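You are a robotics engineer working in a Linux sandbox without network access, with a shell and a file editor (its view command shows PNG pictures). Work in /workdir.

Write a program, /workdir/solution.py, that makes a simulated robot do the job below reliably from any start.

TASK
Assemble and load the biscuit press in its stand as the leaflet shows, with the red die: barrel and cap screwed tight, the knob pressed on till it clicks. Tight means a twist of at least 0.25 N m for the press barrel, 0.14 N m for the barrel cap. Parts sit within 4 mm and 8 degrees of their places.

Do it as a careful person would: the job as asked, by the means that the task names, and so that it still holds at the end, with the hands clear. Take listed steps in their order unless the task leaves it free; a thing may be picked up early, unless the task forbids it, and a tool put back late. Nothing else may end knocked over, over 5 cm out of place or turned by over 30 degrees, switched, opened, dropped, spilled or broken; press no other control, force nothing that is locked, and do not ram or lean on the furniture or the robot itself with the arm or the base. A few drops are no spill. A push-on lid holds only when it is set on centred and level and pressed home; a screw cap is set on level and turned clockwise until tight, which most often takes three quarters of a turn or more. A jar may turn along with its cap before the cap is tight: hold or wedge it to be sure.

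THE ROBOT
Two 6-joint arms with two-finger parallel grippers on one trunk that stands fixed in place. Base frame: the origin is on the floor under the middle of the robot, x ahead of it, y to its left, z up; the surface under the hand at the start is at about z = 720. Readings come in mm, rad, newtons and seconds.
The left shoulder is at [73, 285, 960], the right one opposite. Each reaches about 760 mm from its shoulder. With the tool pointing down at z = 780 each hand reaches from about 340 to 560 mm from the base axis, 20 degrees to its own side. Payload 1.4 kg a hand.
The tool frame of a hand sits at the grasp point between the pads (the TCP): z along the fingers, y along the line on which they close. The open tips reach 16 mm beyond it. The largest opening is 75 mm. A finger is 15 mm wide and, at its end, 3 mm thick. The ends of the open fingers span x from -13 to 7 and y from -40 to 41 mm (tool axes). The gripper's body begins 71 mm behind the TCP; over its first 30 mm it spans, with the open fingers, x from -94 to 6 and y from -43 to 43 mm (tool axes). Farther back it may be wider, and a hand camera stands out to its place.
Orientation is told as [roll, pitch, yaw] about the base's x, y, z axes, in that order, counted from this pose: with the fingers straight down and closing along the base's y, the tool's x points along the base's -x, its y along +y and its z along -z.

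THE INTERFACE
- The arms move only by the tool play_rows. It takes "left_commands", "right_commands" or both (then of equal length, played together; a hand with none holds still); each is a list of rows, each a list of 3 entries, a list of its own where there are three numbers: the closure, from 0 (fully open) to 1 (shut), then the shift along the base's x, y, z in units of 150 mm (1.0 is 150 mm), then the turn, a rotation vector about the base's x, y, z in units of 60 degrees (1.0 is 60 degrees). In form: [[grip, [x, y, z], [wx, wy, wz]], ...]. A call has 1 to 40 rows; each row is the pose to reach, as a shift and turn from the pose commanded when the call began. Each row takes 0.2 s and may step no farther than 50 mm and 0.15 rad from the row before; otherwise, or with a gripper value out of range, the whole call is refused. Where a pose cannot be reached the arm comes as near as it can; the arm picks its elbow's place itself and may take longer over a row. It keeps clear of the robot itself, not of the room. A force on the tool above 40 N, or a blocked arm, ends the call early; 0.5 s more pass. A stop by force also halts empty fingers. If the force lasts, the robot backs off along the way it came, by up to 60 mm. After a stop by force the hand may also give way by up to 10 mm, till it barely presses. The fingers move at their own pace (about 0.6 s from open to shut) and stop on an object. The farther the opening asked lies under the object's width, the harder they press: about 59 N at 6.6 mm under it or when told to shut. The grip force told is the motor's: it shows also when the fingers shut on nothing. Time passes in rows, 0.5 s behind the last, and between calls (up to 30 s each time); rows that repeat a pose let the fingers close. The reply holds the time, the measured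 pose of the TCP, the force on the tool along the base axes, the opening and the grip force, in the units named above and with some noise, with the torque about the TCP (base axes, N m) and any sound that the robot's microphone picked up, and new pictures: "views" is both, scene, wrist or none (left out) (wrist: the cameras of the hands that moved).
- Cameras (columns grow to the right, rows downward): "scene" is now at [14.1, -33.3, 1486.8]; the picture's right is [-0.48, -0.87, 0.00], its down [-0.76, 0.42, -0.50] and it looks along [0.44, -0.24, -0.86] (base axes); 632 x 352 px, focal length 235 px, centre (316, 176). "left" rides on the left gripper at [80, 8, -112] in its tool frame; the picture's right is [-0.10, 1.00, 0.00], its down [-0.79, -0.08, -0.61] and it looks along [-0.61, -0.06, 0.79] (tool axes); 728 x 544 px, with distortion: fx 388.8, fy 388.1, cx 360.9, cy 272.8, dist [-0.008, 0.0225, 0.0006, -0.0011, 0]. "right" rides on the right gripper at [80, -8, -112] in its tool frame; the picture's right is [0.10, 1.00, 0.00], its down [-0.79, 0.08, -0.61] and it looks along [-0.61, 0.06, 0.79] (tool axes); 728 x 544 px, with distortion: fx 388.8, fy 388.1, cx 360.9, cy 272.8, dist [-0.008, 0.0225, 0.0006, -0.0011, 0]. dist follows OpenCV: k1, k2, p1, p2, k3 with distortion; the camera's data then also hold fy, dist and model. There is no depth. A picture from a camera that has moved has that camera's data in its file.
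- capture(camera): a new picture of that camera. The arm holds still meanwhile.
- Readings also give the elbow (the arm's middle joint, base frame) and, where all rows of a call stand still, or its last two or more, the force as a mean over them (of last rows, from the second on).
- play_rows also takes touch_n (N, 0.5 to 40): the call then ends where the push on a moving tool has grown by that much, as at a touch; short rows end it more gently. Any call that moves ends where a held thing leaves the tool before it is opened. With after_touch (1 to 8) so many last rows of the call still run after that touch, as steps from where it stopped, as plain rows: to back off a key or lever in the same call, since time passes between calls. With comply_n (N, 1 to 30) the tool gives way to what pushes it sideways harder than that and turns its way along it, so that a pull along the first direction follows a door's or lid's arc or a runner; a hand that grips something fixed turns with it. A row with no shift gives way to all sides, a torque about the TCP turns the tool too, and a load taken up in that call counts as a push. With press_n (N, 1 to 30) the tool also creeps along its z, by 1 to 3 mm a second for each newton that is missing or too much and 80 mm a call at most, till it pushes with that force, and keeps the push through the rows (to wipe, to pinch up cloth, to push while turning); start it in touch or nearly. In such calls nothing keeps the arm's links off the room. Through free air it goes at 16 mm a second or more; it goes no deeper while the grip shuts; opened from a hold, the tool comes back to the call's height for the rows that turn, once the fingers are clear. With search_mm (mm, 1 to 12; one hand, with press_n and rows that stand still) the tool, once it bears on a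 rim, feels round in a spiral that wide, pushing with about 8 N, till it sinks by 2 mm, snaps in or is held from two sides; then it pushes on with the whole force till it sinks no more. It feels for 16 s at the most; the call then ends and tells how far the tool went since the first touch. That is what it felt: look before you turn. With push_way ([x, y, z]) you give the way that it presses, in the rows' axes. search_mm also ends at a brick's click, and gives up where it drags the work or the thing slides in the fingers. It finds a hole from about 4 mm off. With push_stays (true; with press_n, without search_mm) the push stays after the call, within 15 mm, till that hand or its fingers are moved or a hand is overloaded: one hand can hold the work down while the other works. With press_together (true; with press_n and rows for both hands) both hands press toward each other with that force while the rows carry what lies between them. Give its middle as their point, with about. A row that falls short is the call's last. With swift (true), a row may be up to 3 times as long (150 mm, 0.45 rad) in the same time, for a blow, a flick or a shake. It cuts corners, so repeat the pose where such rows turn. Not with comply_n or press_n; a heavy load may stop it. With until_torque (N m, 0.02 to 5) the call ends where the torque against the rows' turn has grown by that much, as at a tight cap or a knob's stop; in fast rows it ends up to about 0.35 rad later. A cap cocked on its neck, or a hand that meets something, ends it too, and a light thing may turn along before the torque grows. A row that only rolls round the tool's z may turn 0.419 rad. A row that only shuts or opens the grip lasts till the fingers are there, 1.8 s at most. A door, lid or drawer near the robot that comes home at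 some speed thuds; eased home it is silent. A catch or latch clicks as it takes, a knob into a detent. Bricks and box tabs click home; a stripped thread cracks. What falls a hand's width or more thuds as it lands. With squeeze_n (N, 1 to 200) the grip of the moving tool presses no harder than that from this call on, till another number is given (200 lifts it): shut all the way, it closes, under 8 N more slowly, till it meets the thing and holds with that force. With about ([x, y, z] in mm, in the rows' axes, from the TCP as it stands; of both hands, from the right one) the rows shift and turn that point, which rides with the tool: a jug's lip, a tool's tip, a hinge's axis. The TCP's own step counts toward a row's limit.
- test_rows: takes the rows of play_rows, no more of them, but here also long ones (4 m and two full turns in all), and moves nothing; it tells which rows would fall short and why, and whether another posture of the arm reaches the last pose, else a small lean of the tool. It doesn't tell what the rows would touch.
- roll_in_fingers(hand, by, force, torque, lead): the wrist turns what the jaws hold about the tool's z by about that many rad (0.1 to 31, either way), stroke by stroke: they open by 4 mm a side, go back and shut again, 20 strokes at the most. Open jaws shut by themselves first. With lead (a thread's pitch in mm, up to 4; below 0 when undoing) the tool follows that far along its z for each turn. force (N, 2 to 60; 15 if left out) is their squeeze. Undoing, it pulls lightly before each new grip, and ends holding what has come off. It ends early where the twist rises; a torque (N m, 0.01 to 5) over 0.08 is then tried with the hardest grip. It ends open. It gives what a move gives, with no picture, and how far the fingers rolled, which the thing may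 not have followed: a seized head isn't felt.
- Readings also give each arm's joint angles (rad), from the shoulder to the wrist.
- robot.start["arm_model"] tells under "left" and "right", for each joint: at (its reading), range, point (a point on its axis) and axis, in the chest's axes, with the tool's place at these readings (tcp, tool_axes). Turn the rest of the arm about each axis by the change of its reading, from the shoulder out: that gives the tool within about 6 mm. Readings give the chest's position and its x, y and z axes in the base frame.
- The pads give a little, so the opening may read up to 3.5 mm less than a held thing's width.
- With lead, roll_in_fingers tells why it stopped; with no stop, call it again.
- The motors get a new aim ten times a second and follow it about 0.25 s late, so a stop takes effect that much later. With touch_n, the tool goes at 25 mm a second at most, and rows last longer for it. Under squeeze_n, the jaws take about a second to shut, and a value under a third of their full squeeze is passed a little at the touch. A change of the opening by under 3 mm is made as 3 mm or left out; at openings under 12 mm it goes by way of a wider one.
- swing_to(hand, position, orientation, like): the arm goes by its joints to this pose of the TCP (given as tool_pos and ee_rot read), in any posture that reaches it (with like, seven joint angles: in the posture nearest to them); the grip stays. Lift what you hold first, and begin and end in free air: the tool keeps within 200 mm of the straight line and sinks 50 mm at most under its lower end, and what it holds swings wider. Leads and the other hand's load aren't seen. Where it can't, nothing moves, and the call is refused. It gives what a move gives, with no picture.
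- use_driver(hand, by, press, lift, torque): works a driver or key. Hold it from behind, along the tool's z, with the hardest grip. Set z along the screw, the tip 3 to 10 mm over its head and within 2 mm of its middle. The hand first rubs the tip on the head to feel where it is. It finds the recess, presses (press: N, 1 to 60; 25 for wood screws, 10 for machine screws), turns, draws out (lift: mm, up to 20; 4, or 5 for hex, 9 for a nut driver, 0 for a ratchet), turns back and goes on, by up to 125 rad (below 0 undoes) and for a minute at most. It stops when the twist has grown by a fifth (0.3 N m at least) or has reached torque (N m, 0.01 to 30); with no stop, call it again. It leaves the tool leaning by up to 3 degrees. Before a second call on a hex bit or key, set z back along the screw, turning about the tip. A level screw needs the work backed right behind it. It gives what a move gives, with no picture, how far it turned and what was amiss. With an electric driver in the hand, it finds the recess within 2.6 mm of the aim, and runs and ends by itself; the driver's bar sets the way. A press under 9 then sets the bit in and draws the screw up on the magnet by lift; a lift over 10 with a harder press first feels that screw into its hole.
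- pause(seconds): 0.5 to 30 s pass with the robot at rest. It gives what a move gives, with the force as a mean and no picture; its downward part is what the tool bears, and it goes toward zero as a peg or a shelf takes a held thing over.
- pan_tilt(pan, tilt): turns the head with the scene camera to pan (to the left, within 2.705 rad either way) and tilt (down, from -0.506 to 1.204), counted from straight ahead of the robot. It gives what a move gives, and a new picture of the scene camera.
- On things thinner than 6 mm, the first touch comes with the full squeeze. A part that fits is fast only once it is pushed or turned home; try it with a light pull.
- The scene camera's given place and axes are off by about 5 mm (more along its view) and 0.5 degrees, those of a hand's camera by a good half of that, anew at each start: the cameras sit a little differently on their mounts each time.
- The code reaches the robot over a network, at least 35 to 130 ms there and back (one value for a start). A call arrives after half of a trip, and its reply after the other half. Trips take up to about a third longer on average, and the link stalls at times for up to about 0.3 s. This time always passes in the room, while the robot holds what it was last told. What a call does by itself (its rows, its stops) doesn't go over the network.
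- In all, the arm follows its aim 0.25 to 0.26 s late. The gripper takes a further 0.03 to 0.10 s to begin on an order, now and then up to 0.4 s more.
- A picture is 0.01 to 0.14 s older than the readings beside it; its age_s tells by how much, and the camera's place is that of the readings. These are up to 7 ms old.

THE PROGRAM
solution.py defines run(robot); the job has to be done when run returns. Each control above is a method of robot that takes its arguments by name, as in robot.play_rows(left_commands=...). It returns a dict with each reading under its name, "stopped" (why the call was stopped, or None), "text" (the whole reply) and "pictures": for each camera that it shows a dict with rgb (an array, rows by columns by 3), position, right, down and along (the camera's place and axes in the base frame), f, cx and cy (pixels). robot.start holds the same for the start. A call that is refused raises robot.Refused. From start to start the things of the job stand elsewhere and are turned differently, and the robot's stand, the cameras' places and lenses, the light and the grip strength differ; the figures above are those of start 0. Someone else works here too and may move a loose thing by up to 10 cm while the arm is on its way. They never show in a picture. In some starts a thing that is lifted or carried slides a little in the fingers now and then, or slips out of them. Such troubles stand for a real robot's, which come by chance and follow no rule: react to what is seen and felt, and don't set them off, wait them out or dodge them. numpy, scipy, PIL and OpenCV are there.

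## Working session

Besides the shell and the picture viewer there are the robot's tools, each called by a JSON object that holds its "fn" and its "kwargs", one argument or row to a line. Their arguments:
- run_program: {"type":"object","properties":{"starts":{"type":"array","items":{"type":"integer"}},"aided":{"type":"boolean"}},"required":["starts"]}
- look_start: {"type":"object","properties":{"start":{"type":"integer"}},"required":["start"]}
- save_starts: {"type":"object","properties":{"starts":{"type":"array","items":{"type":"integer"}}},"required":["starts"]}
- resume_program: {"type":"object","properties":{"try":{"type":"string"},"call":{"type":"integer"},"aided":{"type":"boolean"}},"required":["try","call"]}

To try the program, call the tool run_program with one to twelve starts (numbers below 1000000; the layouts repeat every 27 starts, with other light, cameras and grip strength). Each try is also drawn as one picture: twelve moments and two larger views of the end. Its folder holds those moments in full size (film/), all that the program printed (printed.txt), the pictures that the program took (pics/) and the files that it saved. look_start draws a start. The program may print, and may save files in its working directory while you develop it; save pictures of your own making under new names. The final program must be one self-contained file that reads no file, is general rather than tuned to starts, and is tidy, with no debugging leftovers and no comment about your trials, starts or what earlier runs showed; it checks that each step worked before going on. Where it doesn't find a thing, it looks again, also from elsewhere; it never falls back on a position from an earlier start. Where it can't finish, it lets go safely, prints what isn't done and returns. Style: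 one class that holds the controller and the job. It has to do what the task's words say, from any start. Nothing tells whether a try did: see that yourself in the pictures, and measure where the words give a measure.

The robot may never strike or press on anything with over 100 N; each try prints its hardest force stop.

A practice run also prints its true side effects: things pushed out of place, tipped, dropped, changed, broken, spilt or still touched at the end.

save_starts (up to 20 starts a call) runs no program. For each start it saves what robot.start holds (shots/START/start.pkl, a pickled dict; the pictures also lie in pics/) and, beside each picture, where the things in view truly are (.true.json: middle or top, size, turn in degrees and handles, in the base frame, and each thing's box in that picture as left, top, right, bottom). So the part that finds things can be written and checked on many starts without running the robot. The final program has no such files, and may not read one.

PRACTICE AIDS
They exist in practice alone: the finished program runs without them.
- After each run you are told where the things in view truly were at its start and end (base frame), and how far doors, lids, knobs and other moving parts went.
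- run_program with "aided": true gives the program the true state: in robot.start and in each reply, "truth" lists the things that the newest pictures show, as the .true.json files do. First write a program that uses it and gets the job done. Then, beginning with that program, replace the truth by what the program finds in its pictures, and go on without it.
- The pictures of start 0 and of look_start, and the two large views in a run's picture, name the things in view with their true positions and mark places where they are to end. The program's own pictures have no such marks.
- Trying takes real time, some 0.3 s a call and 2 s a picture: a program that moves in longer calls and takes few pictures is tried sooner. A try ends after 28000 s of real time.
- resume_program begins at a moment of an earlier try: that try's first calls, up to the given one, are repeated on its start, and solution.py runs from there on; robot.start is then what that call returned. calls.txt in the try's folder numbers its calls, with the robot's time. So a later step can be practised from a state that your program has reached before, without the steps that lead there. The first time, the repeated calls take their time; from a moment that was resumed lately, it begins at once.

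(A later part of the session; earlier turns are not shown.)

```bash
cd /workdir/dev; cat src/7_planning.py src/8_job.py src/9_run.py
```

```text
    # ------------------------------------------------------------ planning

    def seat(self, name, height):
        """An upright pose on the axis of a part's base, at this height over the base's foot."""
        frame = self.world("stand")
        frame[:3, 3] = carry(self.world(JOB[name].base), height * Z[None])[0]
        return frame

    def collar(self):
        """An upright pose where the plunger's rod leaves the cap."""
        return self.seat("knob", self.height("cap") + 2 * MODELS["cap"].centre[2] - self.height("plunger"))

    def pick_costs(self, hand, name, frame, ignore=()):
        """Cost of each grasp of a part at this pose, and of its approach."""
        tools, opening = frame @ grasps(name), open_width(name)
        steep = lean(tools @ FINGERS_DOWN) < 80 * DEG
        cost = np.full(steep.shape, np.inf)
        cost[steep] = self.strain(hand, tools[steep], opening, 16, ignore)
        fine = np.isfinite(cost)
        cost[fine] += 0.5 * self.strain(hand, tools[fine] @ slide(Z, -BACK_OFF), opening, 16, ignore)
        overhang = norm((carry(tools, PAD[None]) - carry(frame, MODELS[name].centre[None]))[..., 0, :2], axis=-1)
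        return cost + 1.5 * lean(tools @ FINGERS_DOWN) + 3 * abs(tools[..., 2, 1]) + overhang / JOB[name].squeeze

    def seat_costs(self, hand, name, holds):
        """Cost of fitting a part with these tool poses in its frame; for the knob, the other hand braces."""
        part, other, beside, cost = JOB[name], other_hand(hand), None, 0.0
        if name == "knob" and not self.clicked:
            cost, hold = self.plan_brace(other)
            beside = self.aim(other, self.collar() @ hold), JOB["plunger"].width
        for height in (part.release + 8, part.entries[0] + HOVER):
            cost = cost + self.strain(hand, self.seat(name, height) @ holds, open_width(name), 16, [name], beside) / 2
        heading = np.arctan2(*(self.seat(name, 0)[:3, 3] - shoulder(hand))[1::-1])
        return cost + 0.3 * ((self.seat(name, 0) @ holds)[..., :3, 0] @ spin(Z, heading)[:3, 0] + 1)

    def top_costs(self, hand, name):
        """Cost of each grasp from above of a part that is in the press."""
        return self.seat_costs(hand, name, grasps(name)[:len(TOP_TILTS)]) + 1.5 * abs(TOP_TILTS - 0.15)[:, None]

    def finish_costs(self, hand, name):
        """For each grasp: the least cost of fitting the part when it is held so."""
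        cost = np.full(grasps(name).shape[:2], np.inf)
        cost[:len(TOP_TILTS)] = self.top_costs(hand, name)
        if name == "ring":
            return np.minimum(cost, np.roll(cost, len(GRASP_TURNS) // 2, 1))
        return np.broadcast_to(cost.min(1, keepdims=True), cost.shape)

    def free_spots(self, name):
        """Places of the board, in its frame, where a part can be put down between the others."""
        spots = grid(np.arange(-300, 301, 30.0), np.arange(-90, 91, 30.0), [10])
        points = carry(self.world("board"), spots)
        gaps = np.min([distance(MODELS[other], carry(inv(self.world(other)), points))
                       for other in self.things() if other not in (name, "board")], 0)
        order = np.argsort(norm(points[:, :2] - (370, 0.5 * self.world("stand")[1, 3]), axis=1) - 2 * gaps.clip(0, 80))
        spots, chosen = spots[order][gaps[order] > MODELS[name].size * 0.6 + 22] * (1, 1, 0), []
        while len(spots) and len(chosen) < 14:
            chosen.append(spots[0])
            spots = spots[norm(spots - spots[0], axis=1) > 50]
        return chosen

    def rest_poses(self, name):
        """World poses at which a part can be put down: upright, then on its side if it is not upright now."""
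        shape, spots = MODELS[name], self.free_spots(name)
        yaws = (0, 60, 120) if name == "ring" else (0,)
        poses = [pose(spot, Z * yaw * DEG) for spot, yaw in product(spots, yaws)]
        for spot, yaw in product(spots[:5], range(0, 360, 45)) if self.world(name)[2, 2] < 0.5 else ():
            turn = spin(Z, yaw * DEG) @ spin(Y, -shape.side * DEG) @ pose(-shape.centre)
            poses.append(pose(spot - carry(turn, shape.skin)[:, 2].min() * Z) @ turn)
        return [self.world("board") @ frame for frame in poses]

    def routes(self, name, finish):
        """Ways to go on with a part in hand, as (place to put it down or None, costs per hand and grasp)."""
        ways = [(None, finish)]
        yield ways[0]
        for spot in self.rest_poses(name):
            there = {hand: self.pick_costs(hand, name, spot, [name]) for hand in SIDE}
            upright = spot[2, 2] > 0.9
            onward = min((there[hand] + costs[hand]).min() for hand in SIDE for _, costs in ways[:1 if upright else None])
            if upright and name != "ring":
                there = {hand: cost.min(1, keepdims=True) for hand, cost in there.items()}
            way = spot, {hand: cost + onward + RELAY_COST for hand, cost in there.items()}
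            ways += [way] * int(upright)
            yield way

    def plan(self, name):
        """Choose the hand and the grasp, and a place to put the part down if no grasp serves at once."""
        frames = [self.world(name)] + [self.world(name) @ pose(2 * MODELS[name].centre, np.pi * X)] * (name in DROPPED)
        if name != "ring":
            frames = [frame @ spin(Z, np.arctan2(frame[2, 1], frame[2, 0])) for frame in frames]
        best = Record(cost=np.inf)
        for self.slack in (0.0, 4.0):
            finish = {hand: self.finish_costs(hand, name) for hand in SIDE}
            picks = [(hand, frame, self.pick_costs(hand, name, frame)) for hand, frame in product(SIDE, frames)]
            floor = min(cost.min() for *_, cost in picks) + min(cost.min() for cost in finish.values()) + RELAY_COST
            for spot, onward in self.routes(name, finish):
                for hand, frame, cost in picks:
                    cost = cost + onward[hand]
                    index = np.unravel_index(cost.argmin(), cost.shape)
                    if cost[index] < best.cost:
                        best = Record(hand=hand, frame=frame, grasp=grasps(name)[index], cost=cost[index], spot=spot)
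                if best.cost <= floor:
                    break
            if np.isfinite(best.cost):
                return best
        raise RuntimeError(f"the {name} is out of reach")

    def plan_stroke(self, name):
        """The hand, and its poses in the frame of a screwed part, for the best clockwise stroke."""
        holds = spin(Z, -STROKE_STEP * np.arange(72)) @ grasps(name)[:len(TOP_TILTS), :1]
        options = []
        for hand in SIDE:
            cost = sum(self.strain(hand, self.seat(name, height) @ holds, open_width(name), 16, [name]) / 2
                       for height in (JOB[name].seat, JOB[name].rest + 10))
            gain = 4.5 - cost - 2.5 * abs(TOP_TILTS - 0.15)[:, None]
            totals = np.cumsum([np.roll(gain, -i, 1) for i in range(40)], 0)
            count, row, first = np.unravel_index(totals.argmax(), totals.shape)
            options.append((totals.max(), hand, np.roll(holds[row], -first, 0)[:count + 1]))
        _, hand, stroke = max(options, key=lambda option: option[0])
        if len(stroke) < 4:
            raise RuntimeError(f"there is no room to turn the {name}")
        return hand, stroke

    def plan_brace(self, hand):
        """The cost and the tool pose, from the collar, of pinching the rod from the side while lying on the cap."""
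        tilted = spin(Y, -BRACE_TILTS) @ FINGERS_DOWN @ pose(-BRACE_PAD)
        drops = -carry(tilted, np.insert(TIP_CORNERS + PAD[::2], 1, 0, 1))[..., 2].min(1)
        holds = (spin(Z, GRASP_TURNS) @ (slide(Z, drops) @ tilted)[:, None]).reshape(-1, 4, 4)
        tools = self.collar() @ holds
        cost = sum(self.strain(hand, tools @ slide(Z, -back), open_width("plunger"), 16, JOB) for back in (0, BACK_OFF))
        cost += 0.4 * abs(backward(hand, tools)[:, 4]) + 8 * (lean(holds) - np.pi / 2)
        return cost.min(), holds[cost.argmin()]

    # ------------------------------------------------------------ handling

    def confirm(self, view, name, doubt):
        """Whether the newest picture shows a thing where it is believed to be, or within this further doubt."""
        if name in view.seen and not shows(view, name):
            self.loosen(name, doubt)
            if not self.measure(view, name) or not shows(view, name):
                self.loosen(name, -doubt)
        return shows(view, name)

    def inspect(self, hand, name):
        """Take a picture and measure how a part lies in the fingers."""
        self.loosen(name, grip_doubt(self.frames[name], 1.0, 2.0))
        view = self.look(hand)
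        self.confirm(view, name, grip_doubt(self.frames[name], 5, 12))
        return view

    def pick(self, name, plan):
        """Take a part as planned; False if it turns out to be elsewhere or is missed."""
        hand, part = plan.hand, JOB[name]
        grasp = inv(self.world(name)) @ plan.frame @ plan.grasp
        self.park(other_hand(hand))
        self.opening[hand] = open_width(name)
        planned = self.world(name) @ grasp
        self.travel(hand, planned @ slide(Z, -BACK_OFF))
        for back in (22, 0):
            view = self.look(hand)
            if not shows(view, name):
                self.lost.add(name)
                return False
            goal = self.world(name) @ grasp
            if self.mistaken(view, name) or norm(twist(inv(planned) @ goal) * (1, 1, 1, 60, 60, 60)) > 14:
                self.lift(hand, HOVER)
                return False
            self.glide(hand, goal @ slide(Z, -back), 12, touch_n=15)
        self.look(hand)
        goal = self.world(name) @ grasp
        self.settle(hand, goal, PAD, 1.2, 3)
        if not self.clasp(hand, name, part.squeeze):
            self.let_go(hand, name)
            return False
        self.take(hand, name, inv(self.world(hand)) @ goal @ inv(plan.grasp))
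        return True

    def clasp(self, hand, name, squeeze):
        """Shut the fingers; tells whether they have met something as wide as the part."""
        width = self.grip(hand, 0, squeeze_n=squeeze)
        return JOB[name].width - 8 < width < JOB[name].width + 6

    def take(self, hand, name, frame):
        """Note a part as gripped at this pose in the tool, and lift it clear."""
        height = HOVER if self.parents[name] == "board" else JOB[name].entries[0] + 10 - self.height(name)
        axis = frame[:3, 2] * (1, 0, 1) / norm(frame[::2, 2])
        frame = pose(PAD) @ pose(turn=np.cross(frame[:3, 2], axis)) @ pose(-PAD) @ frame
        frame[1, 3] = 0
        self.believe(name, frame, grip_doubt(frame, 1.2, 2.0), hand)
        self.lift(hand, height)
        self.inspect(hand, name)

    def release(self, hand, name):
        """Stop pushing and open the fingers."""
        self.droop[hand] = np.zeros(6)
        self.glide(hand, self.world(hand))
        self.grip(hand, open_width(name))

    def let_go(self, hand, name, parent="board"):
        """Leave a part where it is and draw the hand away."""
        if self.held(hand):
            self.attach(name, parent, spread(1.5, 1.5))
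        self.release(hand, name)
        self.lift(hand, BACK_OFF)

    def set_down(self, hand, name, spots):
        """Put a held part down at the best of these poses."""
        options = [spot @ spin(Z, turn) for spot in spots
                   for turn in (GRASP_TURNS if spot[2, 2] > 0.9 and name != "ring" else np.arange(-4, 5) * 3 * DEG)]
        tools = np.array(options) @ inv(self.frames[name])
        cost = sum(self.strain(hand, slide(Z, height) @ tools, open_width(name), 16, [name]) for height in (4, 25))
        if not np.isfinite(cost.min()):
            if len(spots) > 1:
                raise RuntimeError(f"there is no room to put the {name} down")
            return self.set_down(hand, name, self.rest_poses(name))
        spot = options[cost.argmin()]
        self.travel(hand, slide(Z, 20) @ spot @ inv(self.frames[name]))
        self.inspect(hand, name)
        self.settle(hand, slide(Z, 5) @ spot @ inv(self.frames[name]), self.frames[name][:3, 3], 1.5, 3)
        self.glide(hand, slide(Z, -3) @ spot @ inv(self.frames[name]), 3)
        self.let_go(hand, name)
        self.loosen(name, self.resting_doubt(name, self.frames[name], 2, 3))
        self.look(hand)

    # ------------------------------------------------------------ fitting

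    def height(self, name):
        """Height of a part's foot over the foot of its base."""
        return self.world(name)[2, 3] - self.world(JOB[name].base)[2, 3]

    def aligned(self, name, height, turn):
        """The tool pose that holds a part upright over its base."""
        return self.seat(name, height) @ spin(Z, turn) @ inv(self.frames[name])

    def in_place(self, name):
        """Whether a part lies centred, level and deep enough in the press."""
        if self.parents[name] != "stand" or name == "knob" and not self.clicked:
            return False
        height = self.height(name)
        centre = carry(inv(self.seat(name, height)) @ self.world(name), MODELS[name].centre[None])[0]
        return name == "dough" or (norm(centre[:2]) < 3.5 and lean(self.world(name)) < 6 * DEG
                                   and height < JOB[name].rest + 3)

    def stand_moved(self, view):
        """Whether a picture that should show the stand shows neither it nor anything in it; it is then lost."""
        self.confirm(view, "stand", spread((3, 3, 0), (0, 0, 3)))
        fits = [fit for name, fit in view.seen.items() if "stand" in (name, self.parents.get(name))]
        if fits and not any(fit.good for fit in fits):
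            self.lost.add("stand")
        return "stand" in self.lost

    def enter(self, hand, name, turn, entry):
        """Centre a part just over an opening and let it in, lifting it again while it meets the rim."""
        part, trim = JOB[name], np.zeros(3)
        depth = min(5, entry - self.release_height(name) + 1)
        for offset in PECKS:
            self.settle(hand, pose(offset) @ self.aligned(name, entry + 4, turn), self.frames[name][:3, 3], 0.6)
            goal = pose(offset + trim) @ self.aligned(name, entry - depth, turn)
            self.glide(hand, goal, 2)
            if name in ("plunger", "knob"):
                self.bear(hand, goal, 3.0)
            if self.height(name) < entry - 0.45 * depth:
                return True
            trim -= 0.6 * ((self.world(name) - self.seat(name, 0))[:3, 3] - offset) * (1, 1, 0)
            self.glide(hand, self.aligned(name, entry + 4, turn), 3)
            self.inspect(hand, name)
        return False

    def release_height(self, name):
        """How deep a held part is lowered; one that is left to drop goes as deep as the fingertips allow."""
        part = JOB[name]
        if name not in DROPPED:
            return part.release
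        tips = np.insert(TIP_CORNERS + PAD[::2], 1, 0, 1)
        return part.release + part.tip - carry(inv(self.frames[name]), tips)[:, 2].min()

    def insert(self, hand, name):
        """Put a held part into the press; False if it has to be put down and taken anew."""
        part = JOB[name]
        turns = np.array([0, np.pi]) if name == "ring" else GRASP_TURNS
        cost = self.seat_costs(hand, name, spin(Z, turns) @ inv(self.frames[name]))
        if not np.isfinite(cost.min()):
            return False
        if name == "knob" and not self.brace(other_hand(hand)):
            return True
        turn = turns[cost.argmin()]
        self.travel(hand, self.aligned(name, part.entries[0] + HOVER, turn))
        above = self.inspect(hand, name)
        if self.stand_moved(above):
            return True
        self.settle(hand, self.aligned(name, part.entries[0] + 7, turn), self.frames[name][:3, 3], 1.0, 2)
        fitted = ((shows(self.inspect(hand, name), name) or shows(above, name))
                  and all(self.enter(hand, name, turn, entry) for entry in part.entries)
                  and self.send_home(hand, name, self.aligned(name, self.release_height(name), turn)))
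        if not fitted:
            self.glide(hand, self.aligned(name, part.entries[0] + HOVER, turn))
            return False
        self.let_go(hand, name, "stand")
        self.check_seat(hand, name, part.rest, turn)
        return True

    def send_home(self, hand, name, goal):
        """Lower a part that has entered to where it is let go; False if the knob does not click."""
        if name == "knob":
            return self.click_on(hand)
        if name == "plunger":
            self.shove(hand, goal)
        else:
            self.glide(hand, goal, 3)
        return True

    def shove(self, hand, goal):
        """Move the tool up or down to a pose against the plunger's friction."""
        way = np.sign((self.world(hand) - goal)[2, 3])
        self.glide(hand, goal, 3)
        for force in np.arange(1.5, 11, 1.5):
            if way * (self.world(hand) - goal)[2, 3] > 0.6:
                self.bear(hand, goal, way * force)

    def click_on(self, hand):
        """Press the knob ever harder until it clicks, then lower the plunger with it; False if it does not."""
        self.sounds.clear()
        for force in np.arange(4, 36, 2.5):
            try:
                self.bear(hand, None, force)
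            except InterruptedError:
                break
            if self.sounds:
                break
        self.clicked = any(word in str(self.sounds) for word in ("click", "snap"))
        if self.clicked:
            self.believe("knob", self.frames["plunger"] @ slide(Z, JOB["knob"].seat), spread(0.5, 0.5), "stand")
            self.bear(hand)
            self.unbrace()
            self.slide_plunger(hand)
        return self.clicked

    def brace(self, hand):
        """Pinch the raised plunger's rod from the side and lie on the cap, so that no push reaches the dough."""
        hold = self.plan_brace(hand)[1]
        self.park(other_hand(hand))
        self.opening[hand] = open_width("plunger")
        self.travel(hand, slide(Z, 10) @ self.collar() @ hold @ slide(Z, -BACK_OFF))
        self.bracing = hand
        for back in (35, 0):
            self.loosen("plunger", spread((0.3, 0.3, 3), 0.3))
            if self.stand_moved(self.look(hand)):
                return False
            goal = slide(Z, 8) @ self.collar() @ hold @ slide(Z, -back)
            self.glide(hand, goal, 10)
            self.settle(hand, goal, BRACE_PAD, 1.5, 2)
        self.look(hand)
        self.settle(hand, slide(Z, 4) @ self.collar() @ hold, BRACE_PAD, 0.7)
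        self.bear(hand, self.collar() @ hold, 1.5)
        return self.clasp(hand, "plunger", 60) and self.height("plunger") > RAISED - 2

    def unbrace(self):
        """Take away the hand that holds the plunger's rod, if one does."""
        hand, self.bracing = self.bracing, None
        if hand:
            self.release(hand, "knob")
            self.glide(hand, slide(Z, 8) @ self.world(hand) @ slide(Z, -BACK_OFF))
            self.park(hand)

    def plunger_offset(self):
        """How far the plunger has to rise: clear of the dough for the knob, and back once that is on."""
        self.clicked &= self.parents["knob"] == "stand"
        if self.clicked:
            self.believe("plunger", self.frames["knob"] @ slide(Z, -JOB["knob"].seat), spread(0.3, 0.3), "stand")
        return (JOB["plunger"].seat if self.clicked else RAISED) - self.height("plunger")

    def slide_plunger(self, hand):
        """Move the gripped plunger by its offset."""
        start = self.world(hand)
        self.shove(hand, slide(Z, self.plunger_offset()) @ start)
        self.frames["plunger"] = slide(Z, (self.world(hand) - start)[2, 3]) @ self.frames["plunger"]

    def shift_plunger(self):
        """Take the plunger by its rod, or by the knob, and slide it to where it has to be."""
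        name = "knob" if self.clicked else "plunger"
        costs = {hand: self.top_costs(hand, name) for hand in SIDE if not self.held(hand)}
        hand = min(costs, key=lambda hand: costs[hand].min())
        if not np.isfinite(costs[hand].min()):
            raise RuntimeError("the plunger is out of reach")
        hold = grasps(name)[np.unravel_index(costs[hand].argmin(), costs[hand].shape)]
        self.hover(hand, name, hold)
        if self.stand_moved(self.look(hand)):
            return
        if self.reach_down(hand, name, hold, 40):
            self.slide_plunger(hand)
        self.let_go(hand, name)
        self.check_seat(hand, name, JOB[name].seat if self.clicked else self.height(name))

    def check_seat(self, hand, name, height, turn=0.0):
        """Look for a part that has been let go in the press; it counts as lost unless it shows there."""
        self.loosen("stand", spread((0.5, 0.5, 0), (0, 0, 0.5)))
        for roll in (None, 0.6, -0.6):
            expected = inv(self.world("stand")) @ self.seat(name, height) @ spin(Z, turn)
            self.believe(name, expected, spread((0.6, 0.6, 1.5), (0.5, 0.5, 1)), "stand")
            view = self.look(hand) if roll is None else self.look_at(hand, self.world(name)[:3, 3], 260, roll)
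            if view and (self.loaded(view) if name == "dough" else self.confirm(view, name, spread((1.5, 1.5, 6), 6))):
                return
        self.lost.add(name)

    def loaded(self, view):
        """Whether the mouth of the barrel shows the colour of the dough."""
        mouth = carry(self.relative(view.camera, "barrel")[0], rings((6, 100), (13, 100)))
        return sample(view.tints["yellow"] * view.free, project(view, mouth)[None]).mean() > 0.4

    def hover(self, hand, name, hold):
        """Bring an open hand over a part in the press."""
        self.park(other_hand(hand))
        self.opening[hand] = open_width(name)
        self.travel(hand, self.seat(name, self.height(name) + HOVER) @ hold)

    def reach_down(self, hand, name, hold, squeeze):
        """Grip a part that is in the press."""
        goal = self.seat(name, self.height(name)) @ hold
        self.glide(hand, goal, 6)
        self.settle(hand, goal, PAD, 0.8, 3)
        return self.clasp(hand, name, squeeze)

    def screw(self, name):
        """Turn a part down its thread, stroke by stroke; True once it is tight at the bottom."""
        part, (hand, stroke) = JOB[name], self.plan_stroke(name)
        # The motors measure a twist well only while the wrist is not bent sideways.
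        straight = stroke[abs(self.aim(hand, self.seat(name, part.seat) @ stroke[:-3])[:, 4]).argmin()]
        self.hover(hand, name, stroke[0])
        snug = False
        for _ in range(int(8 * 2 * np.pi / STROKE_STEP / len(stroke))):
            if self.stand_moved(self.look(hand)):
                return False
            axis, hold = self.seat(name, self.height(name)), straight if snug else stroke[0]
            if not self.reach_down(hand, name, hold, 60 if snug else 9):
                break
            stopped = self.tighten(hand, name) if snug else self.wind(hand, axis, stroke)
            turned = bearing(inv(axis) @ self.world(hand) @ inv(hold))
            self.frames[name] = self.frames[name] @ slide(Z, -PITCH * turned / (2 * np.pi))
            self.loosen(name, spread((0.1, 0.1, 0.5), 0.1))
            self.loosen("stand", spread((0.5, 0.5, 0), (0, 0, 1)))
            self.release(hand, name)
            if snug and stopped:
                self.lift(hand, BACK_OFF)
                self.check_seat(hand, name, self.height(name))
                return self.in_place(name) and self.height(name) < (part.rest + part.seat) / 2
            snug = not snug and (stopped or self.height(name) < part.seat + 0.5)
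            back = bearing(inv(axis) @ self.world(hand) @ inv(stroke[0])) - snug * bearing(straight @ inv(stroke[0]))
            turns = spin(Z, np.linspace(-back, 0, 12))
            self.follow(hand, self.aim(hand, axis @ turns @ (straight if snug else stroke[0])), 0.8)
        self.let_go(hand, name)
        return False

    def wind(self, hand, axis, stroke):
        """Take a lightly gripped part through one stroke; True if it resists on the way."""
        angles = np.arange(2 * len(stroke) - 1) * STROKE_STEP / 2
        sink = np.minimum(3, angles / DEG) + PITCH * angles / (2 * np.pi)
        tools = axis @ slide(Z, -sink) @ spin(Z, -angles) @ stroke[0]
        return bool(self.steer(hand, tools, until_torque=0.2)["stopped"])

    def tighten(self, hand, name):
        """Twist a part ever harder while pressing the stand down; True once it stands a surely tight twist."""
        start, wanted = self.world(hand), TIGHT[name] + TWIST_MARGIN
        torque, turned, twists = wanted, 0.0, [0.0]
        for _ in range(14):
            twists.append(self.bear(hand, None, 12.0, torque)[hand + "_moment"][2])
            before, turned = turned, bearing(self.world(hand) @ inv(start))
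            if turned - before < 0.6 * DEG and np.mean(twists[-2:]) > wanted:
                return True
            if turned > 15 * DEG:
                break
            torque = min(torque + np.clip(wanted + 0.08 - twists[-1], 0, 0.15), 2.5 * wanted)
        return False

    # ------------------------------------------------------------ the job

    def recover(self, trouble):
        """After a stop: free the hands, and count what has left the fingers as lost."""
        self.note(self.robot.pause(seconds=1.5))
        self.unbrace()
        for hand in list(self.adrift):
            load = self.held(hand)
            if load and ("left the tool" in trouble or self.reply[hand + "_gripper_width"] < JOB[load].width - 8):
                self.attach(load, "board", spread(1, 1))
                self.lost.add(load)
            if not self.held(hand):
                self.grip(hand, max(self.opening[hand], min(75, self.reply[hand + "_gripper_width"] + 25)))
            self.lift(hand, BACK_OFF)

    def advance(self, name):
        """Take the next step that brings a part to its place; True once it is there and fast."""
        for thing in ("stand", name):
            if thing not in self.things():
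                self.locate(thing)
        hand = self.parents[name]
        if name == "knob" and abs(self.plunger_offset()) > 2:
            self.shift_plunger()
        elif hand in SIDE:
            keep = self.insert(hand, name)
            self.unbrace()
            if not keep:
                self.set_down(hand, name, self.rest_poses(name))
        elif self.in_place(name):
            return name not in TIGHT or self.screw(name)
        else:
            plan = self.plan(name)
            if self.pick(name, plan) and plan.spot is not None:
                self.set_down(plan.hand, name, [plan.spot])
        return False

    def persist(self, step, *args):
        """Repeat a step until it reports success, recovering from stops on the way."""
        trouble = None
        for _ in range(ATTEMPTS):
            try:
                if trouble:
                    self.recover(trouble)
                trouble = None
                if step(*args):
                    return
            except InterruptedError as stop:
                trouble = str(stop)
        raise RuntimeError(trouble or "it failed at every attempt")

    def withdraw(self):
        """Put down what the hands still hold and take them away."""
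        for hand in SIDE:
            if load := self.held(hand):
                self.set_down(hand, load, self.rest_poses(load))
            self.park(hand)
        return True

    def run(self):
        to_do = list(JOB)
        try:
            self.persist(self.survey)
            while to_do:
                self.persist(self.advance, to_do[0])
                to_do.pop(0)
        except (RuntimeError, self.robot.Refused) as trouble:
            print(f"Not fitted: {', '.join(to_do)} ({trouble}).")
        try:
            self.persist(self.withdraw)
        except (RuntimeError, self.robot.Refused) as trouble:
            print(f"The hands could not be taken clear ({trouble}).")

def run(robot):
    BiscuitPress(robot).run()
```

```bash
cd /workdir/dev; cat src/4_filter.py src/5_finding.py
```

```text
# ---------------------------------------------------------------- the robot and its job

LINK_DOUBT = [spread(2, 0.35 + 1.1 * axis) for axis in JOINT_AXES]
GOOD_SUPPORT = 0.35       # share of a model's edges that a picture must show to confirm a pose
FOUND_SUPPORT = 0.40      # the same for a thing that is searched for
SURE_SUPPORT = 0.55       # the same where one or two pictures have to do
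SIGHT_LINE = np.array([-0.36, 0, 0.93])     # from a hand's camera past its fingertips
FLOOR_BONUS = 10.0        # well-known flat surfaces may be approached this much closer
PAD = np.array([-1.0, 0, 11])               # the spot of the finger pads that meets a part's axis
TIP_CORNERS = np.array([(5.5, 16.0), (-8.2, 15.0)]) - PAD[::2]
TOP_TILTS = np.arange(-60, 76, 7.5) * DEG
SIDE_TILTS = np.array([-135, -112, -90, -75, -60, -45, 45, 60, 75, 90, 112, 135, 180]) * DEG
GRASP_TURNS = np.arange(0, 360, 15) * DEG
BACK_OFF = 60.0
HOVER = 30.0
STROKE_STEP = 5 * DEG
RELAY_COST = 3.0
ATTEMPTS = 30
PITCH = 3.0
RAISED = 86.5             # height of the plunger in the barrel while the knob is pressed on
BRACE_PAD = np.array([-1.0, 0, 13])         # the spot of the pads that meets its rod meanwhile
BRACE_TILTS = np.array([85, 81]) * DEG
PECKS = np.vstack([np.zeros((3, 3)), rings((1.0, 0), count=6)[[0, 3, 1, 4, 2, 5]], rings((2.0, 0), count=6)])
SHAKE = np.array([0.4, 0.7, -0.6, 0.6, 0.6, 0.6]) * DEG
SHAKE_FADE = np.array([1, -0.85, 0.7, -0.6, 0.5, -0.4, 0.3, -0.2, 0])

# The leaflet's steps. Heights are those of the part's foot over the foot of its base: where it
# could meet a rim (entries), where it is let go (release), where it then lies (rest) and where it
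# ends (seat). On the part, the fingertips reach down to tip, and from the side they take it at one
# of its middles. Gripped with its squeeze (N), it is as wide as its width.
JOB = {
    "ring": Record(base="stand", entries=[28], release=15, rest=16, seat=16,
                   tip=13.5, middles=[12], squeeze=60, width=57),
    "die": Record(base="ring", entries=[24.3], release=20.5, rest=5, seat=5,
                  tip=3.5, middles=[4.5], squeeze=20, width=46.5),
    "barrel": Record(base="ring", entries=[24.3], release=18, rest=20.5, seat=12.5,
                     tip=48, middles=[60, 30, 88], squeeze=60, width=52),
    "dough": Record(base="barrel", entries=[100], release=46, rest=0, seat=0,
                    tip=60, middles=[35], squeeze=3, width=36),
    "plunger": Record(base="barrel", entries=[100], release=70, rest=70, seat=70,
                      tip=46, middles=[40], squeeze=40, width=9),
    "cap": Record(base="barrel", entries=[120, 100], release=93, rest=95.5, seat=88,
                  tip=4, middles=[9.5], squeeze=40, width=57),
    "knob": Record(base="plunger", entries=[66.3], release=55, rest=54, seat=54,
                   tip=13, middles=[20], squeeze=60, width=34.5),
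}
TIGHT = {"barrel": 0.25, "cap": 0.14}       # N m
TWIST_MARGIN = 0.22                         # N m, for the joints' friction in the readings
DROPPED = ("die", "dough")                  # the same either way up, and let go above their places


def grasps(name):
    """Tool poses in a part's frame. Rows: from above at each tilt, then from the side and below;
    columns: turns about the part's axis."""
    part = JOB[name]
    drops = (np.c_[np.sin(TOP_TILTS), np.cos(TOP_TILTS)] @ TIP_CORNERS.T).max(1)
    tilts, heights = np.vstack([np.c_[TOP_TILTS, part.tip + drops], grid(SIDE_TILTS, part.middles)]).T
    tilted = slide(Z, heights) @ spin(Y, -tilts) @ FINGERS_DOWN @ pose(-PAD)
    return spin(Z, GRASP_TURNS) @ tilted[:, None]


def parking(hand):
    return pose((275, 370 * SIDE[hand], 1005), Z * 0.3 * SIDE[hand]) @ FINGERS_DOWN


def open_width(name):
    return min(75, JOB[name].width + 25)


def grip_doubt(frame, shift, turn):
    """Covariance of a part at this pose in the tool: it can slide and turn between the pads."""
    local = adjoint(inv(frame) @ pose(PAD))
    own = spread(0.01, (0.01, 0.01, 0.5 * turn))
    return local @ spread((shift, 0.4, shift), (0.6, turn, 0.6)) @ local.T + own


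class BiscuitPress:
    """Sees, plans and moves, and with that does the job."""

    def __init__(self, robot):
        self.robot = robot
        self.reply = robot.start
        self.joints = {hand: backward(hand, self.reading(hand)) for hand in SIDE}
        self.play = dict.fromkeys(SIDE, 0.0)
        self.droop = {hand: np.zeros(6) for hand in SIDE}
        self.command = {hand: self.reading(hand) for hand in SIDE}
        self.opening = {hand: robot.start[hand + "_gripper_width"] for hand in SIDE}
        self.adrift = set()         # hands whose commanded pose is known only roughly
        self.lost = set()           # things that are not where they were last seen
        self.slack = 0.0            # how much closer than usual the hands may come to other things
        self.clicked = False        # whether the knob has been heard to click
        self.bracing = None         # the hand that holds the plunger's rod from the side
        self.sounds = []
        links = [*range(6), "tool", "jitter", "camera"]
        names = [*product(SIDE, links), "scene", *MODELS]
        self.slots = {name: slice(6 * i, 6 * i + 6) for i, name in enumerate(names)}
        self.cov = np.zeros((6 * len(names), 6 * len(names)))
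        self.frames, self.parents = {}, {}
        for hand in SIDE:
            for j in range(6):
                self.believe((hand, j), pose(), LINK_DOUBT[j])
            self.believe((hand, "tool"), pose(), spread(0.7, 0.2))
            self.believe((hand, "jitter"), pose(), spread(0.2, 0.04))
            mount = inv(self.reading(hand)) @ camera_pose(robot.start["pictures"][hand])
            self.believe((hand, "camera"), mount, spread((2, 2, 4), 0.2), hand)

    # ------------------------------------------------------------ the filter

    def believe(self, name, frame, cov, parent=None):
        """Start a frame afresh at this pose in its parent."""
        slot = self.slots[name]
        self.frames[name], self.parents[name] = frame, parent
        self.lost.discard(name)
        self.cov[slot, :] = self.cov[:, slot] = 0
        self.cov[slot, slot] = cov

    def loosen(self, name, cov):
        self.cov[self.slots[name], self.slots[name]] += cov

    def attach(self, name, parent, cov):
        """Let a thing ride with another parent from where it is now."""
        self.believe(name, inv(self.world(parent)) @ self.world(name), cov, parent)

    def things(self):
        """The things whose places are known."""
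        return [name for name in MODELS if name in self.frames and not self.lost & {name, self.parents[name]}]

    def held(self, hand):
        return next((name for name in self.things() if self.parents[name] == hand), None)

    def true_arm(self, hand, joints):
        """Bent joint angles, joint frames and tool pose of the real arm at these readings."""
        bent = joints + sag(hand, joints)
        bent[..., 0] += self.play[hand]
        frames = joint_frames(hand, bent, [self.frames[hand, j] for j in range(6)])
        return bent, frames, frames[-1] @ TOOL @ self.frames[hand, "tool"] @ self.frames[hand, "jitter"]

    def aim(self, hand, tool):
        """The joint readings at which the real tool has this pose."""
        joints = backward(hand, tool)
        for _ in range(3):
            joints = backward(hand, tool @ inv(self.true_arm(hand, joints)[2]) @ forward(hand, joints))
        return joints

    def chain(self, name):
        """The world pose of a frame or hand, and the filter's frames it hangs on with theirs."""
        if name in SIDE:
            bent, frames, tool = self.true_arm(name, self.joints[name])
            links = [((name, j), frames[j] @ spin(JOINT_AXES[j], -bent[j] - JOINT_ZEROS[j])) for j in range(6)]
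            return tool, links + [((name, "tool"), tool), ((name, "jitter"), tool)]
        base, links = self.chain(self.parents[name]) if self.parents[name] else (pose(), [])
        frame = base @ self.frames[name]
        return frame, links + [(name, frame)]

    def world(self, name):
        return self.chain(name)[0]

    def relative(self, camera, name):
        """A thing's pose in a camera's frame, and how it changes with the filter's state."""
        (eye, eye_links), (frame, links) = self.chain(camera), self.chain(name)
        slope = np.zeros((6, len(self.cov)))
        for sign, group in ((1, links), (-1, eye_links)):
            for link, link_frame in group:
                slope[:, self.slots[link]] += sign * adjoint(inv(frame) @ link_frame)
        return inv(eye) @ frame, slope

    def measure(self, view, name, shape=None):
        """Fit a thing in the newest picture; a convincing fit corrects all that it depends on."""
        shape = shape or MODELS[name]
        if name == "dough" and self.parents[name] in SIDE:
            shape = squeezed(shape, self.frames[name][1, :3], self.reply[self.parents[name] + "_gripper_width"] + 0.5)
        guess, slope = self.relative(view.camera, name)
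        cov = slope @ self.cov @ slope.T + spread(0.12, 0.12 / shape.size / DEG)
        result = fit(view, shape, guess, cov, self.occluders(view.camera, name))
        if result is None:
            return None
        result.good = result.support > GOOD_SUPPORT and result.surprise < 40
        if result.good:
            gain = self.cov @ solve(cov, slope).T
            for _ in range(2):
                step = gain @ twist(inv(self.relative(view.camera, name)[0]) @ result.frame)
                for link, frame in self.frames.items():
                    self.frames[link] = frame @ nudge(step[self.slots[link]])
            self.cov -= gain @ (cov - result.cov) @ gain.T
            self.cov = (self.cov + self.cov.T) / 2
        view.seen[name] = result
        return result

    def occluders(self, camera, name):
        """The other things and the other hand, with their poses in the frame of a hand's camera."""
        solids = [(MODELS[other], self.world(other)) for other in self.things() if other not in (name, "board")]
        other, back = other_hand(camera[0]), inv(self.world(camera))
        solids.append((hand_model(round(self.reply[other + "_gripper_width"])), self.world(other)))
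        return [(shape, back @ frame) for shape, frame in solids if name not in SIDE]

    def study(self, hand, picture, fingers=False):
        """Take a hand camera's picture into the filter."""
        view = make_view(picture)
        view.camera = (hand, "camera")
        width = self.reply[hand + "_gripper_width"]
        swing = adjoint(inv(self.world(hand)) @ pose(shoulder(hand)))[:, 5] * 0.6 * SHOULDER_PLAY
        jitter = spread(0.4, 0.15) if self.held(hand) else spread(0.2, 0.04)
        jitter += spread(10, 1.2) * stretch(self.joints[hand]) ** 4
        self.believe((hand, "jitter"), pose(), jitter + np.outer(swing, swing))
        if fingers:
            self.measure(view, hand, finger_model(width))
        mount = self.frames[hand, "camera"]
        for piece in finger_hulls(width):
            cover(view, view.free, carry(inv(mount), piece))
        view.ahead, view.flows = mount[0] - (0, 0, 0, 10), {}
        for name in sorted(self.things(), key=lambda name: (name != "stand", name != "board")):
            if self.parents[name] not in SIDE or self.parents[name] == hand:
                self.measure(view, name)
        board, slope = self.relative(view.camera, "board")
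        view.eye, view.doubt = inv(board), slope @ self.cov @ slope.T
        return view

    def reading(self, hand):
        turn = Rotation.from_euler("xyz", self.reply[hand + "_ee_rot"]).as_rotvec()
        return pose(self.reply[hand + "_tool_pos"], turn) @ FINGERS_DOWN

    def note(self, reply):
        """Take in the robot's reply."""
        self.reply = reply
        if reply.get("heard"):
            self.sounds.append(reply["heard"])
        for hand in SIDE:
            joints = backward(hand, self.reading(hand))
            slack = self.play[hand] - 0.42 * (joints[0] - self.joints[hand][0])
            self.play[hand] = np.clip(slack, -SHOULDER_PLAY, SHOULDER_PLAY)
            self.joints[hand] = joints
        return reply

    # ------------------------------------------------------------ finding things

    def find_board(self):
        """Find the board and the stand with the scene camera, turning the head until both show."""
        spots = grid(np.arange(250, 700, 12), np.arange(-400, 400, 12), [BOARD_TOP])
        groups = [(spin(Z, yaw * DEG), spots) for yaw in range(-170, -10, 4)]
        for pan, tilt in ((0, 1.05), (0.3, 0.95), (-0.3, 0.95), (0, 0.8)):
            picture = self.note(self.robot.pan_tilt(pan=pan, tilt=tilt))["pictures"]["scene"]
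            view = make_view(picture)
            view.eye = camera_pose(picture)
            cov = spread((10, 10, 6), (0.6, 0.6, 2.5))
            fits = [fit(view, MODELS["board"], inv(view.eye) @ frame, cov)
                    for frame in shortlist(MODELS["board"], [view], [view.free], groups, 1000.0)]
            best = max(filter(None, fits), key=lambda result: result.support, default=None)
            if best is None or best.support < GOOD_SUPPORT:
                continue
            board = view.eye @ best.frame
            level = pose((*board[:2, 3], BOARD_TOP), Z * np.arctan2(board[1, 0], board[0, 0]))
            self.believe("board", level, spread((8, 8, 0.01), (0.001, 0.001, 1)))
            view.eye, view.doubt = inv(best.frame), best.cov
            if self.find("stand", [view]):
                return
        raise RuntimeError("the board with the stand on it was not found")

    def ground(self, spots, name=None):
        """Height of the table, the board or the stand's base under spots of the board's frame."""
        height = np.where((abs(spots[:, :2]) < BOARD_HALF).all(1), 0.0, TABLE_TOP - BOARD_TOP)
        if name != "stand" and "stand" in self.things():
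            local = carry(inv(self.frames["stand"]), np.c_[spots[:, :2], np.zeros(len(spots))])
            height[(abs(local[:, :2]) < (75, 55)).all(1)] = 16
        return height

    def resting_groups(self, name, rest):
        """Candidate poses on the board, beside it and leaning over its edge, as (turn, positions)."""
        shape = MODELS[name]
        spots = grid(np.arange(-430, 420, 5.0), np.arange(-195, 240, 5.0), [0])
        ground = self.ground(spots, name)
        keyed = np.arange(0, 180, 15 if name == "ring" else 8) if shape.planes else [0]
        for yaw in keyed if rest % 180 == 0 else range(0, 360, 12):
            turn = spin(Z, yaw * DEG) @ spin(Y, rest * DEG) @ pose(-shape.centre)
            yield turn, spots + np.outer(ground - carry(turn, shape.skin)[:, 2].min(), Z)
            for outward in (X, -X, Y, -Y) if name != "stand" else ():
                beyond = spots @ outward - abs(outward[:2]) @ BOARD_HALF
                tipped = spin(np.cross(Z, outward), (10 if rest % 180 else 20) * DEG) @ turn
                height = TABLE_TOP - BOARD_TOP - carry(tipped, shape.skin)[:, 2].min()
                yield tipped, spots[(beyond > -4) & (beyond < 28)] + height * Z

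    def resting_doubt(self, name, frame, shift, yaw):
        """Covariance of a thing at rest: free to slide and turn, and to tip unless it lies flat."""
        shape = MODELS[name]
        skin, centre = carry(frame, shape.skin), carry(frame, shape.centre[None])
        gaps = skin[:, 2].min() - self.ground((skin + centre) / 2, name)
        flat = abs(gaps).max() < 1.5 and abs(lean(frame) / DEG - shape.rests).min() < 3.6
        rise, tip = (3, 7) if not flat and name != "stand" else (0.2, 0.15) if abs(frame[2, 2]) > 0.9 else (0.5, 1)
        local = adjoint(inv(frame) @ pose(centre[0]))
        return local @ spread((shift, shift, rise), (tip, tip, yaw)) @ local.T

    def verify(self, name, frame, views):
        """Refine a candidate pose over the views, nearest first; gives its support and the pose."""
        others = [(MODELS[other], inv(self.world("board")) @ self.world(other))
                  for other in self.things() if other not in (name, "board") and self.parents[other] not in SIDE]
        views = [view for view in views if in_view(view, (inv(view.eye) @ frame)[:3, 3])]
        cov, support, evidence = self.resting_doubt(name, frame, 4, 6), 0.0, 25.0
        for view in sorted(views, key=lambda view: norm(view.eye[:3, 3] - frame[:3, 3]))[:5]:
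            back, local = inv(view.eye), adjoint(inv(frame))
            doubt = cov + 2 * local @ view.doubt @ local.T + spread(0.5, 0.5)
            result = fit(view, MODELS[name], back @ frame, doubt, [(shape, back @ at) for shape, at in others])
            if result:
                weight = result.count * (300 / norm(result.frame[:3, 3])) ** 2
                support += weight * result.support * ramp(result.surprise, 60, 15)
                evidence += weight
            if result and result.support > GOOD_SUPPORT:
                gain = solve(doubt, cov).T
                frame = frame @ nudge(gain @ twist(inv(back @ frame) @ result.frame))
                cov = cov - gain @ (doubt - result.cov) @ gain.T
        centre = carry(frame, MODELS[name].centre[None])
        clash = any(distance(shape, carry(inv(at), centre))[0] < (0 if shape is MODELS["stand"] else 12)
                    for shape, at in others)
        return (0.0 if clash else support / evidence), frame

    def find(self, name, views, needed=FOUND_SUPPORT):
        """Search these views for a loose thing, and take it into the filter if it is there."""
        shape, masks = MODELS[name], [view.free.copy() for view in views]
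        for (view, free), other in product(zip(views, masks), self.things()):
            if other not in (name, "board", "stand") and self.parents[other] not in SIDE:
                frame = inv(self.world("board") @ view.eye) @ self.world(other)
                cover(view, free, carry(frame, MODELS[other].skin))
        best, found = 0.0, None
        for rest in shape.rests:
            odds = 1.0 if rest == shape.rests[0] else 0.9
            for guess in shortlist(shape, views, masks, self.resting_groups(name, rest)):
                support, frame = self.verify(name, guess, views)
                if odds * support > best:
                    best, found = odds * support, frame
            if best > SURE_SUPPORT + 0.1:
                break
        if best > 0.6 * needed:
            best, found = max([(best, found), *self.rivals(name, found, views)], key=lambda pair: pair[0])
        if best > needed:
            self.believe(name, found, self.resting_doubt(name, found, 5, 5), "board")
        return best > needed

    def rivals(self, name, frame, views):
        """The lookalikes of a pose, as verify gives them."""
        return [self.verify(name, guess, views) for guess in frame @ MODELS[name].lookalikes]

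    def mistaken(self, view, name):
        """Whether a lookalike of a loose thing's pose fits a picture better; it is then believed instead."""
        sight = (inv(self.frames[name]) @ view.eye)[:3, 3] - MODELS[name].centre
        if self.parents[name] != "board" or name == "barrel" and abs(sight[2]) > 0.9 * norm(sight):
            return False
        own = self.verify(name, self.frames[name], [view])[0]
        support, frame = max(self.rivals(name, self.frames[name], [view]), key=lambda pair: pair[0], default=(0, None))
        if support > own + 0.05:
            self.believe(name, frame, self.resting_doubt(name, frame, 3, 3), "board")
        return support > own + 0.05

    def look(self, hand, fingers=False):
        reply = self.send(hand, self.command[hand][None], views="wrist")
        return self.study(hand, reply["pictures"][hand], fingers)

    def look_at(self, hand, target, reach=330, roll=0.0, fingers=False):
        """Look at a point from about this far off, with the hand rolled about this much."""
        swings, tilts, rolls, reaches = grid(np.array([-30, 0, 30]) * DEG, np.arange(0, 61, 10) * DEG,
                                             roll + np.array([-40, 0, 40]) * DEG, reach * np.r_[0.8, 1, 1.3, 1.7]).T
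        heading = np.arctan2(*(target - shoulder(hand))[1::-1])
        tools = (pose(target) @ spin(Z, heading + swings) @ spin(Y, -tilts) @ spin(Z, rolls) @ FINGERS_DOWN
                 @ pose(-self.frames[hand, "camera"][:3, 3] - np.outer(reaches, SIGHT_LINE)))
        cost = (self.strain(hand, tools, self.opening[hand], 35) + abs(swings) + abs(tilts - 10 * DEG)
                + abs(rolls - roll) + 2 * abs(np.log(reaches / reach)))
        if not np.isfinite(cost.min()):
            return None
        self.travel(hand, tools[cost.argmin()])
        return self.look(hand, fingers)

    def sweep(self, hand, roll=0.0, across=-50.0):
        """Views of the half of the board on this hand's side."""
        self.park(other_hand(hand))
        spots = carry(self.world("board"), grid(-SIDE[hand] * np.r_[50, 190, 330], [across], [0]))
        return [view for spot in spots if (view := self.look_at(hand, spot, 360, roll))]

    def survey(self):
        """Calibrate both hands on the stand and find all the parts."""
        for hand in SIDE:
            self.park(hand)
        self.find_board()
        views = []
        for hand in SIDE:
            self.park(other_hand(hand))
            for roll in (0.6, -0.6):
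                views.append(self.look_at(hand, self.world("stand")[:3, 3], 300, roll, fingers=True))
            views += self.sweep(hand)
        for name in MODELS:
            if name not in self.frames:
                self.find(name, list(filter(None, views)))
        return True

    def locate(self, name):
        """Find a thing anew: round its last place first, then all over the board."""
        last = self.world(name if name in self.frames else "board")[:3, 3] * (1, 1, 0) + BOARD_TOP * Z
        self.lost.add(name)
        for hand in SIDE:
            self.lift(hand, BOARD_TOP + 120 - self.world(hand)[2, 3])
        hand = min(SIDE, key=lambda hand: norm(self.world(hand)[:3, 3] - last))
        self.park(other_hand(hand))
        views = [self.look_at(hand, last, 330, roll) for roll in (0.6, -0.6)]
        needed = SURE_SUPPORT
        for roll, across in ((0, -50), (0.6, 60), (-0.6, -110), (None, None)):
            if self.find(name, list(filter(None, views)), needed):
                return
            if roll is not None:
                views += [view for hand in SIDE for view in self.sweep(hand, roll, across)]
            needed = FOUND_SUPPORT
        raise RuntimeError(f"the {name} was not found")
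```

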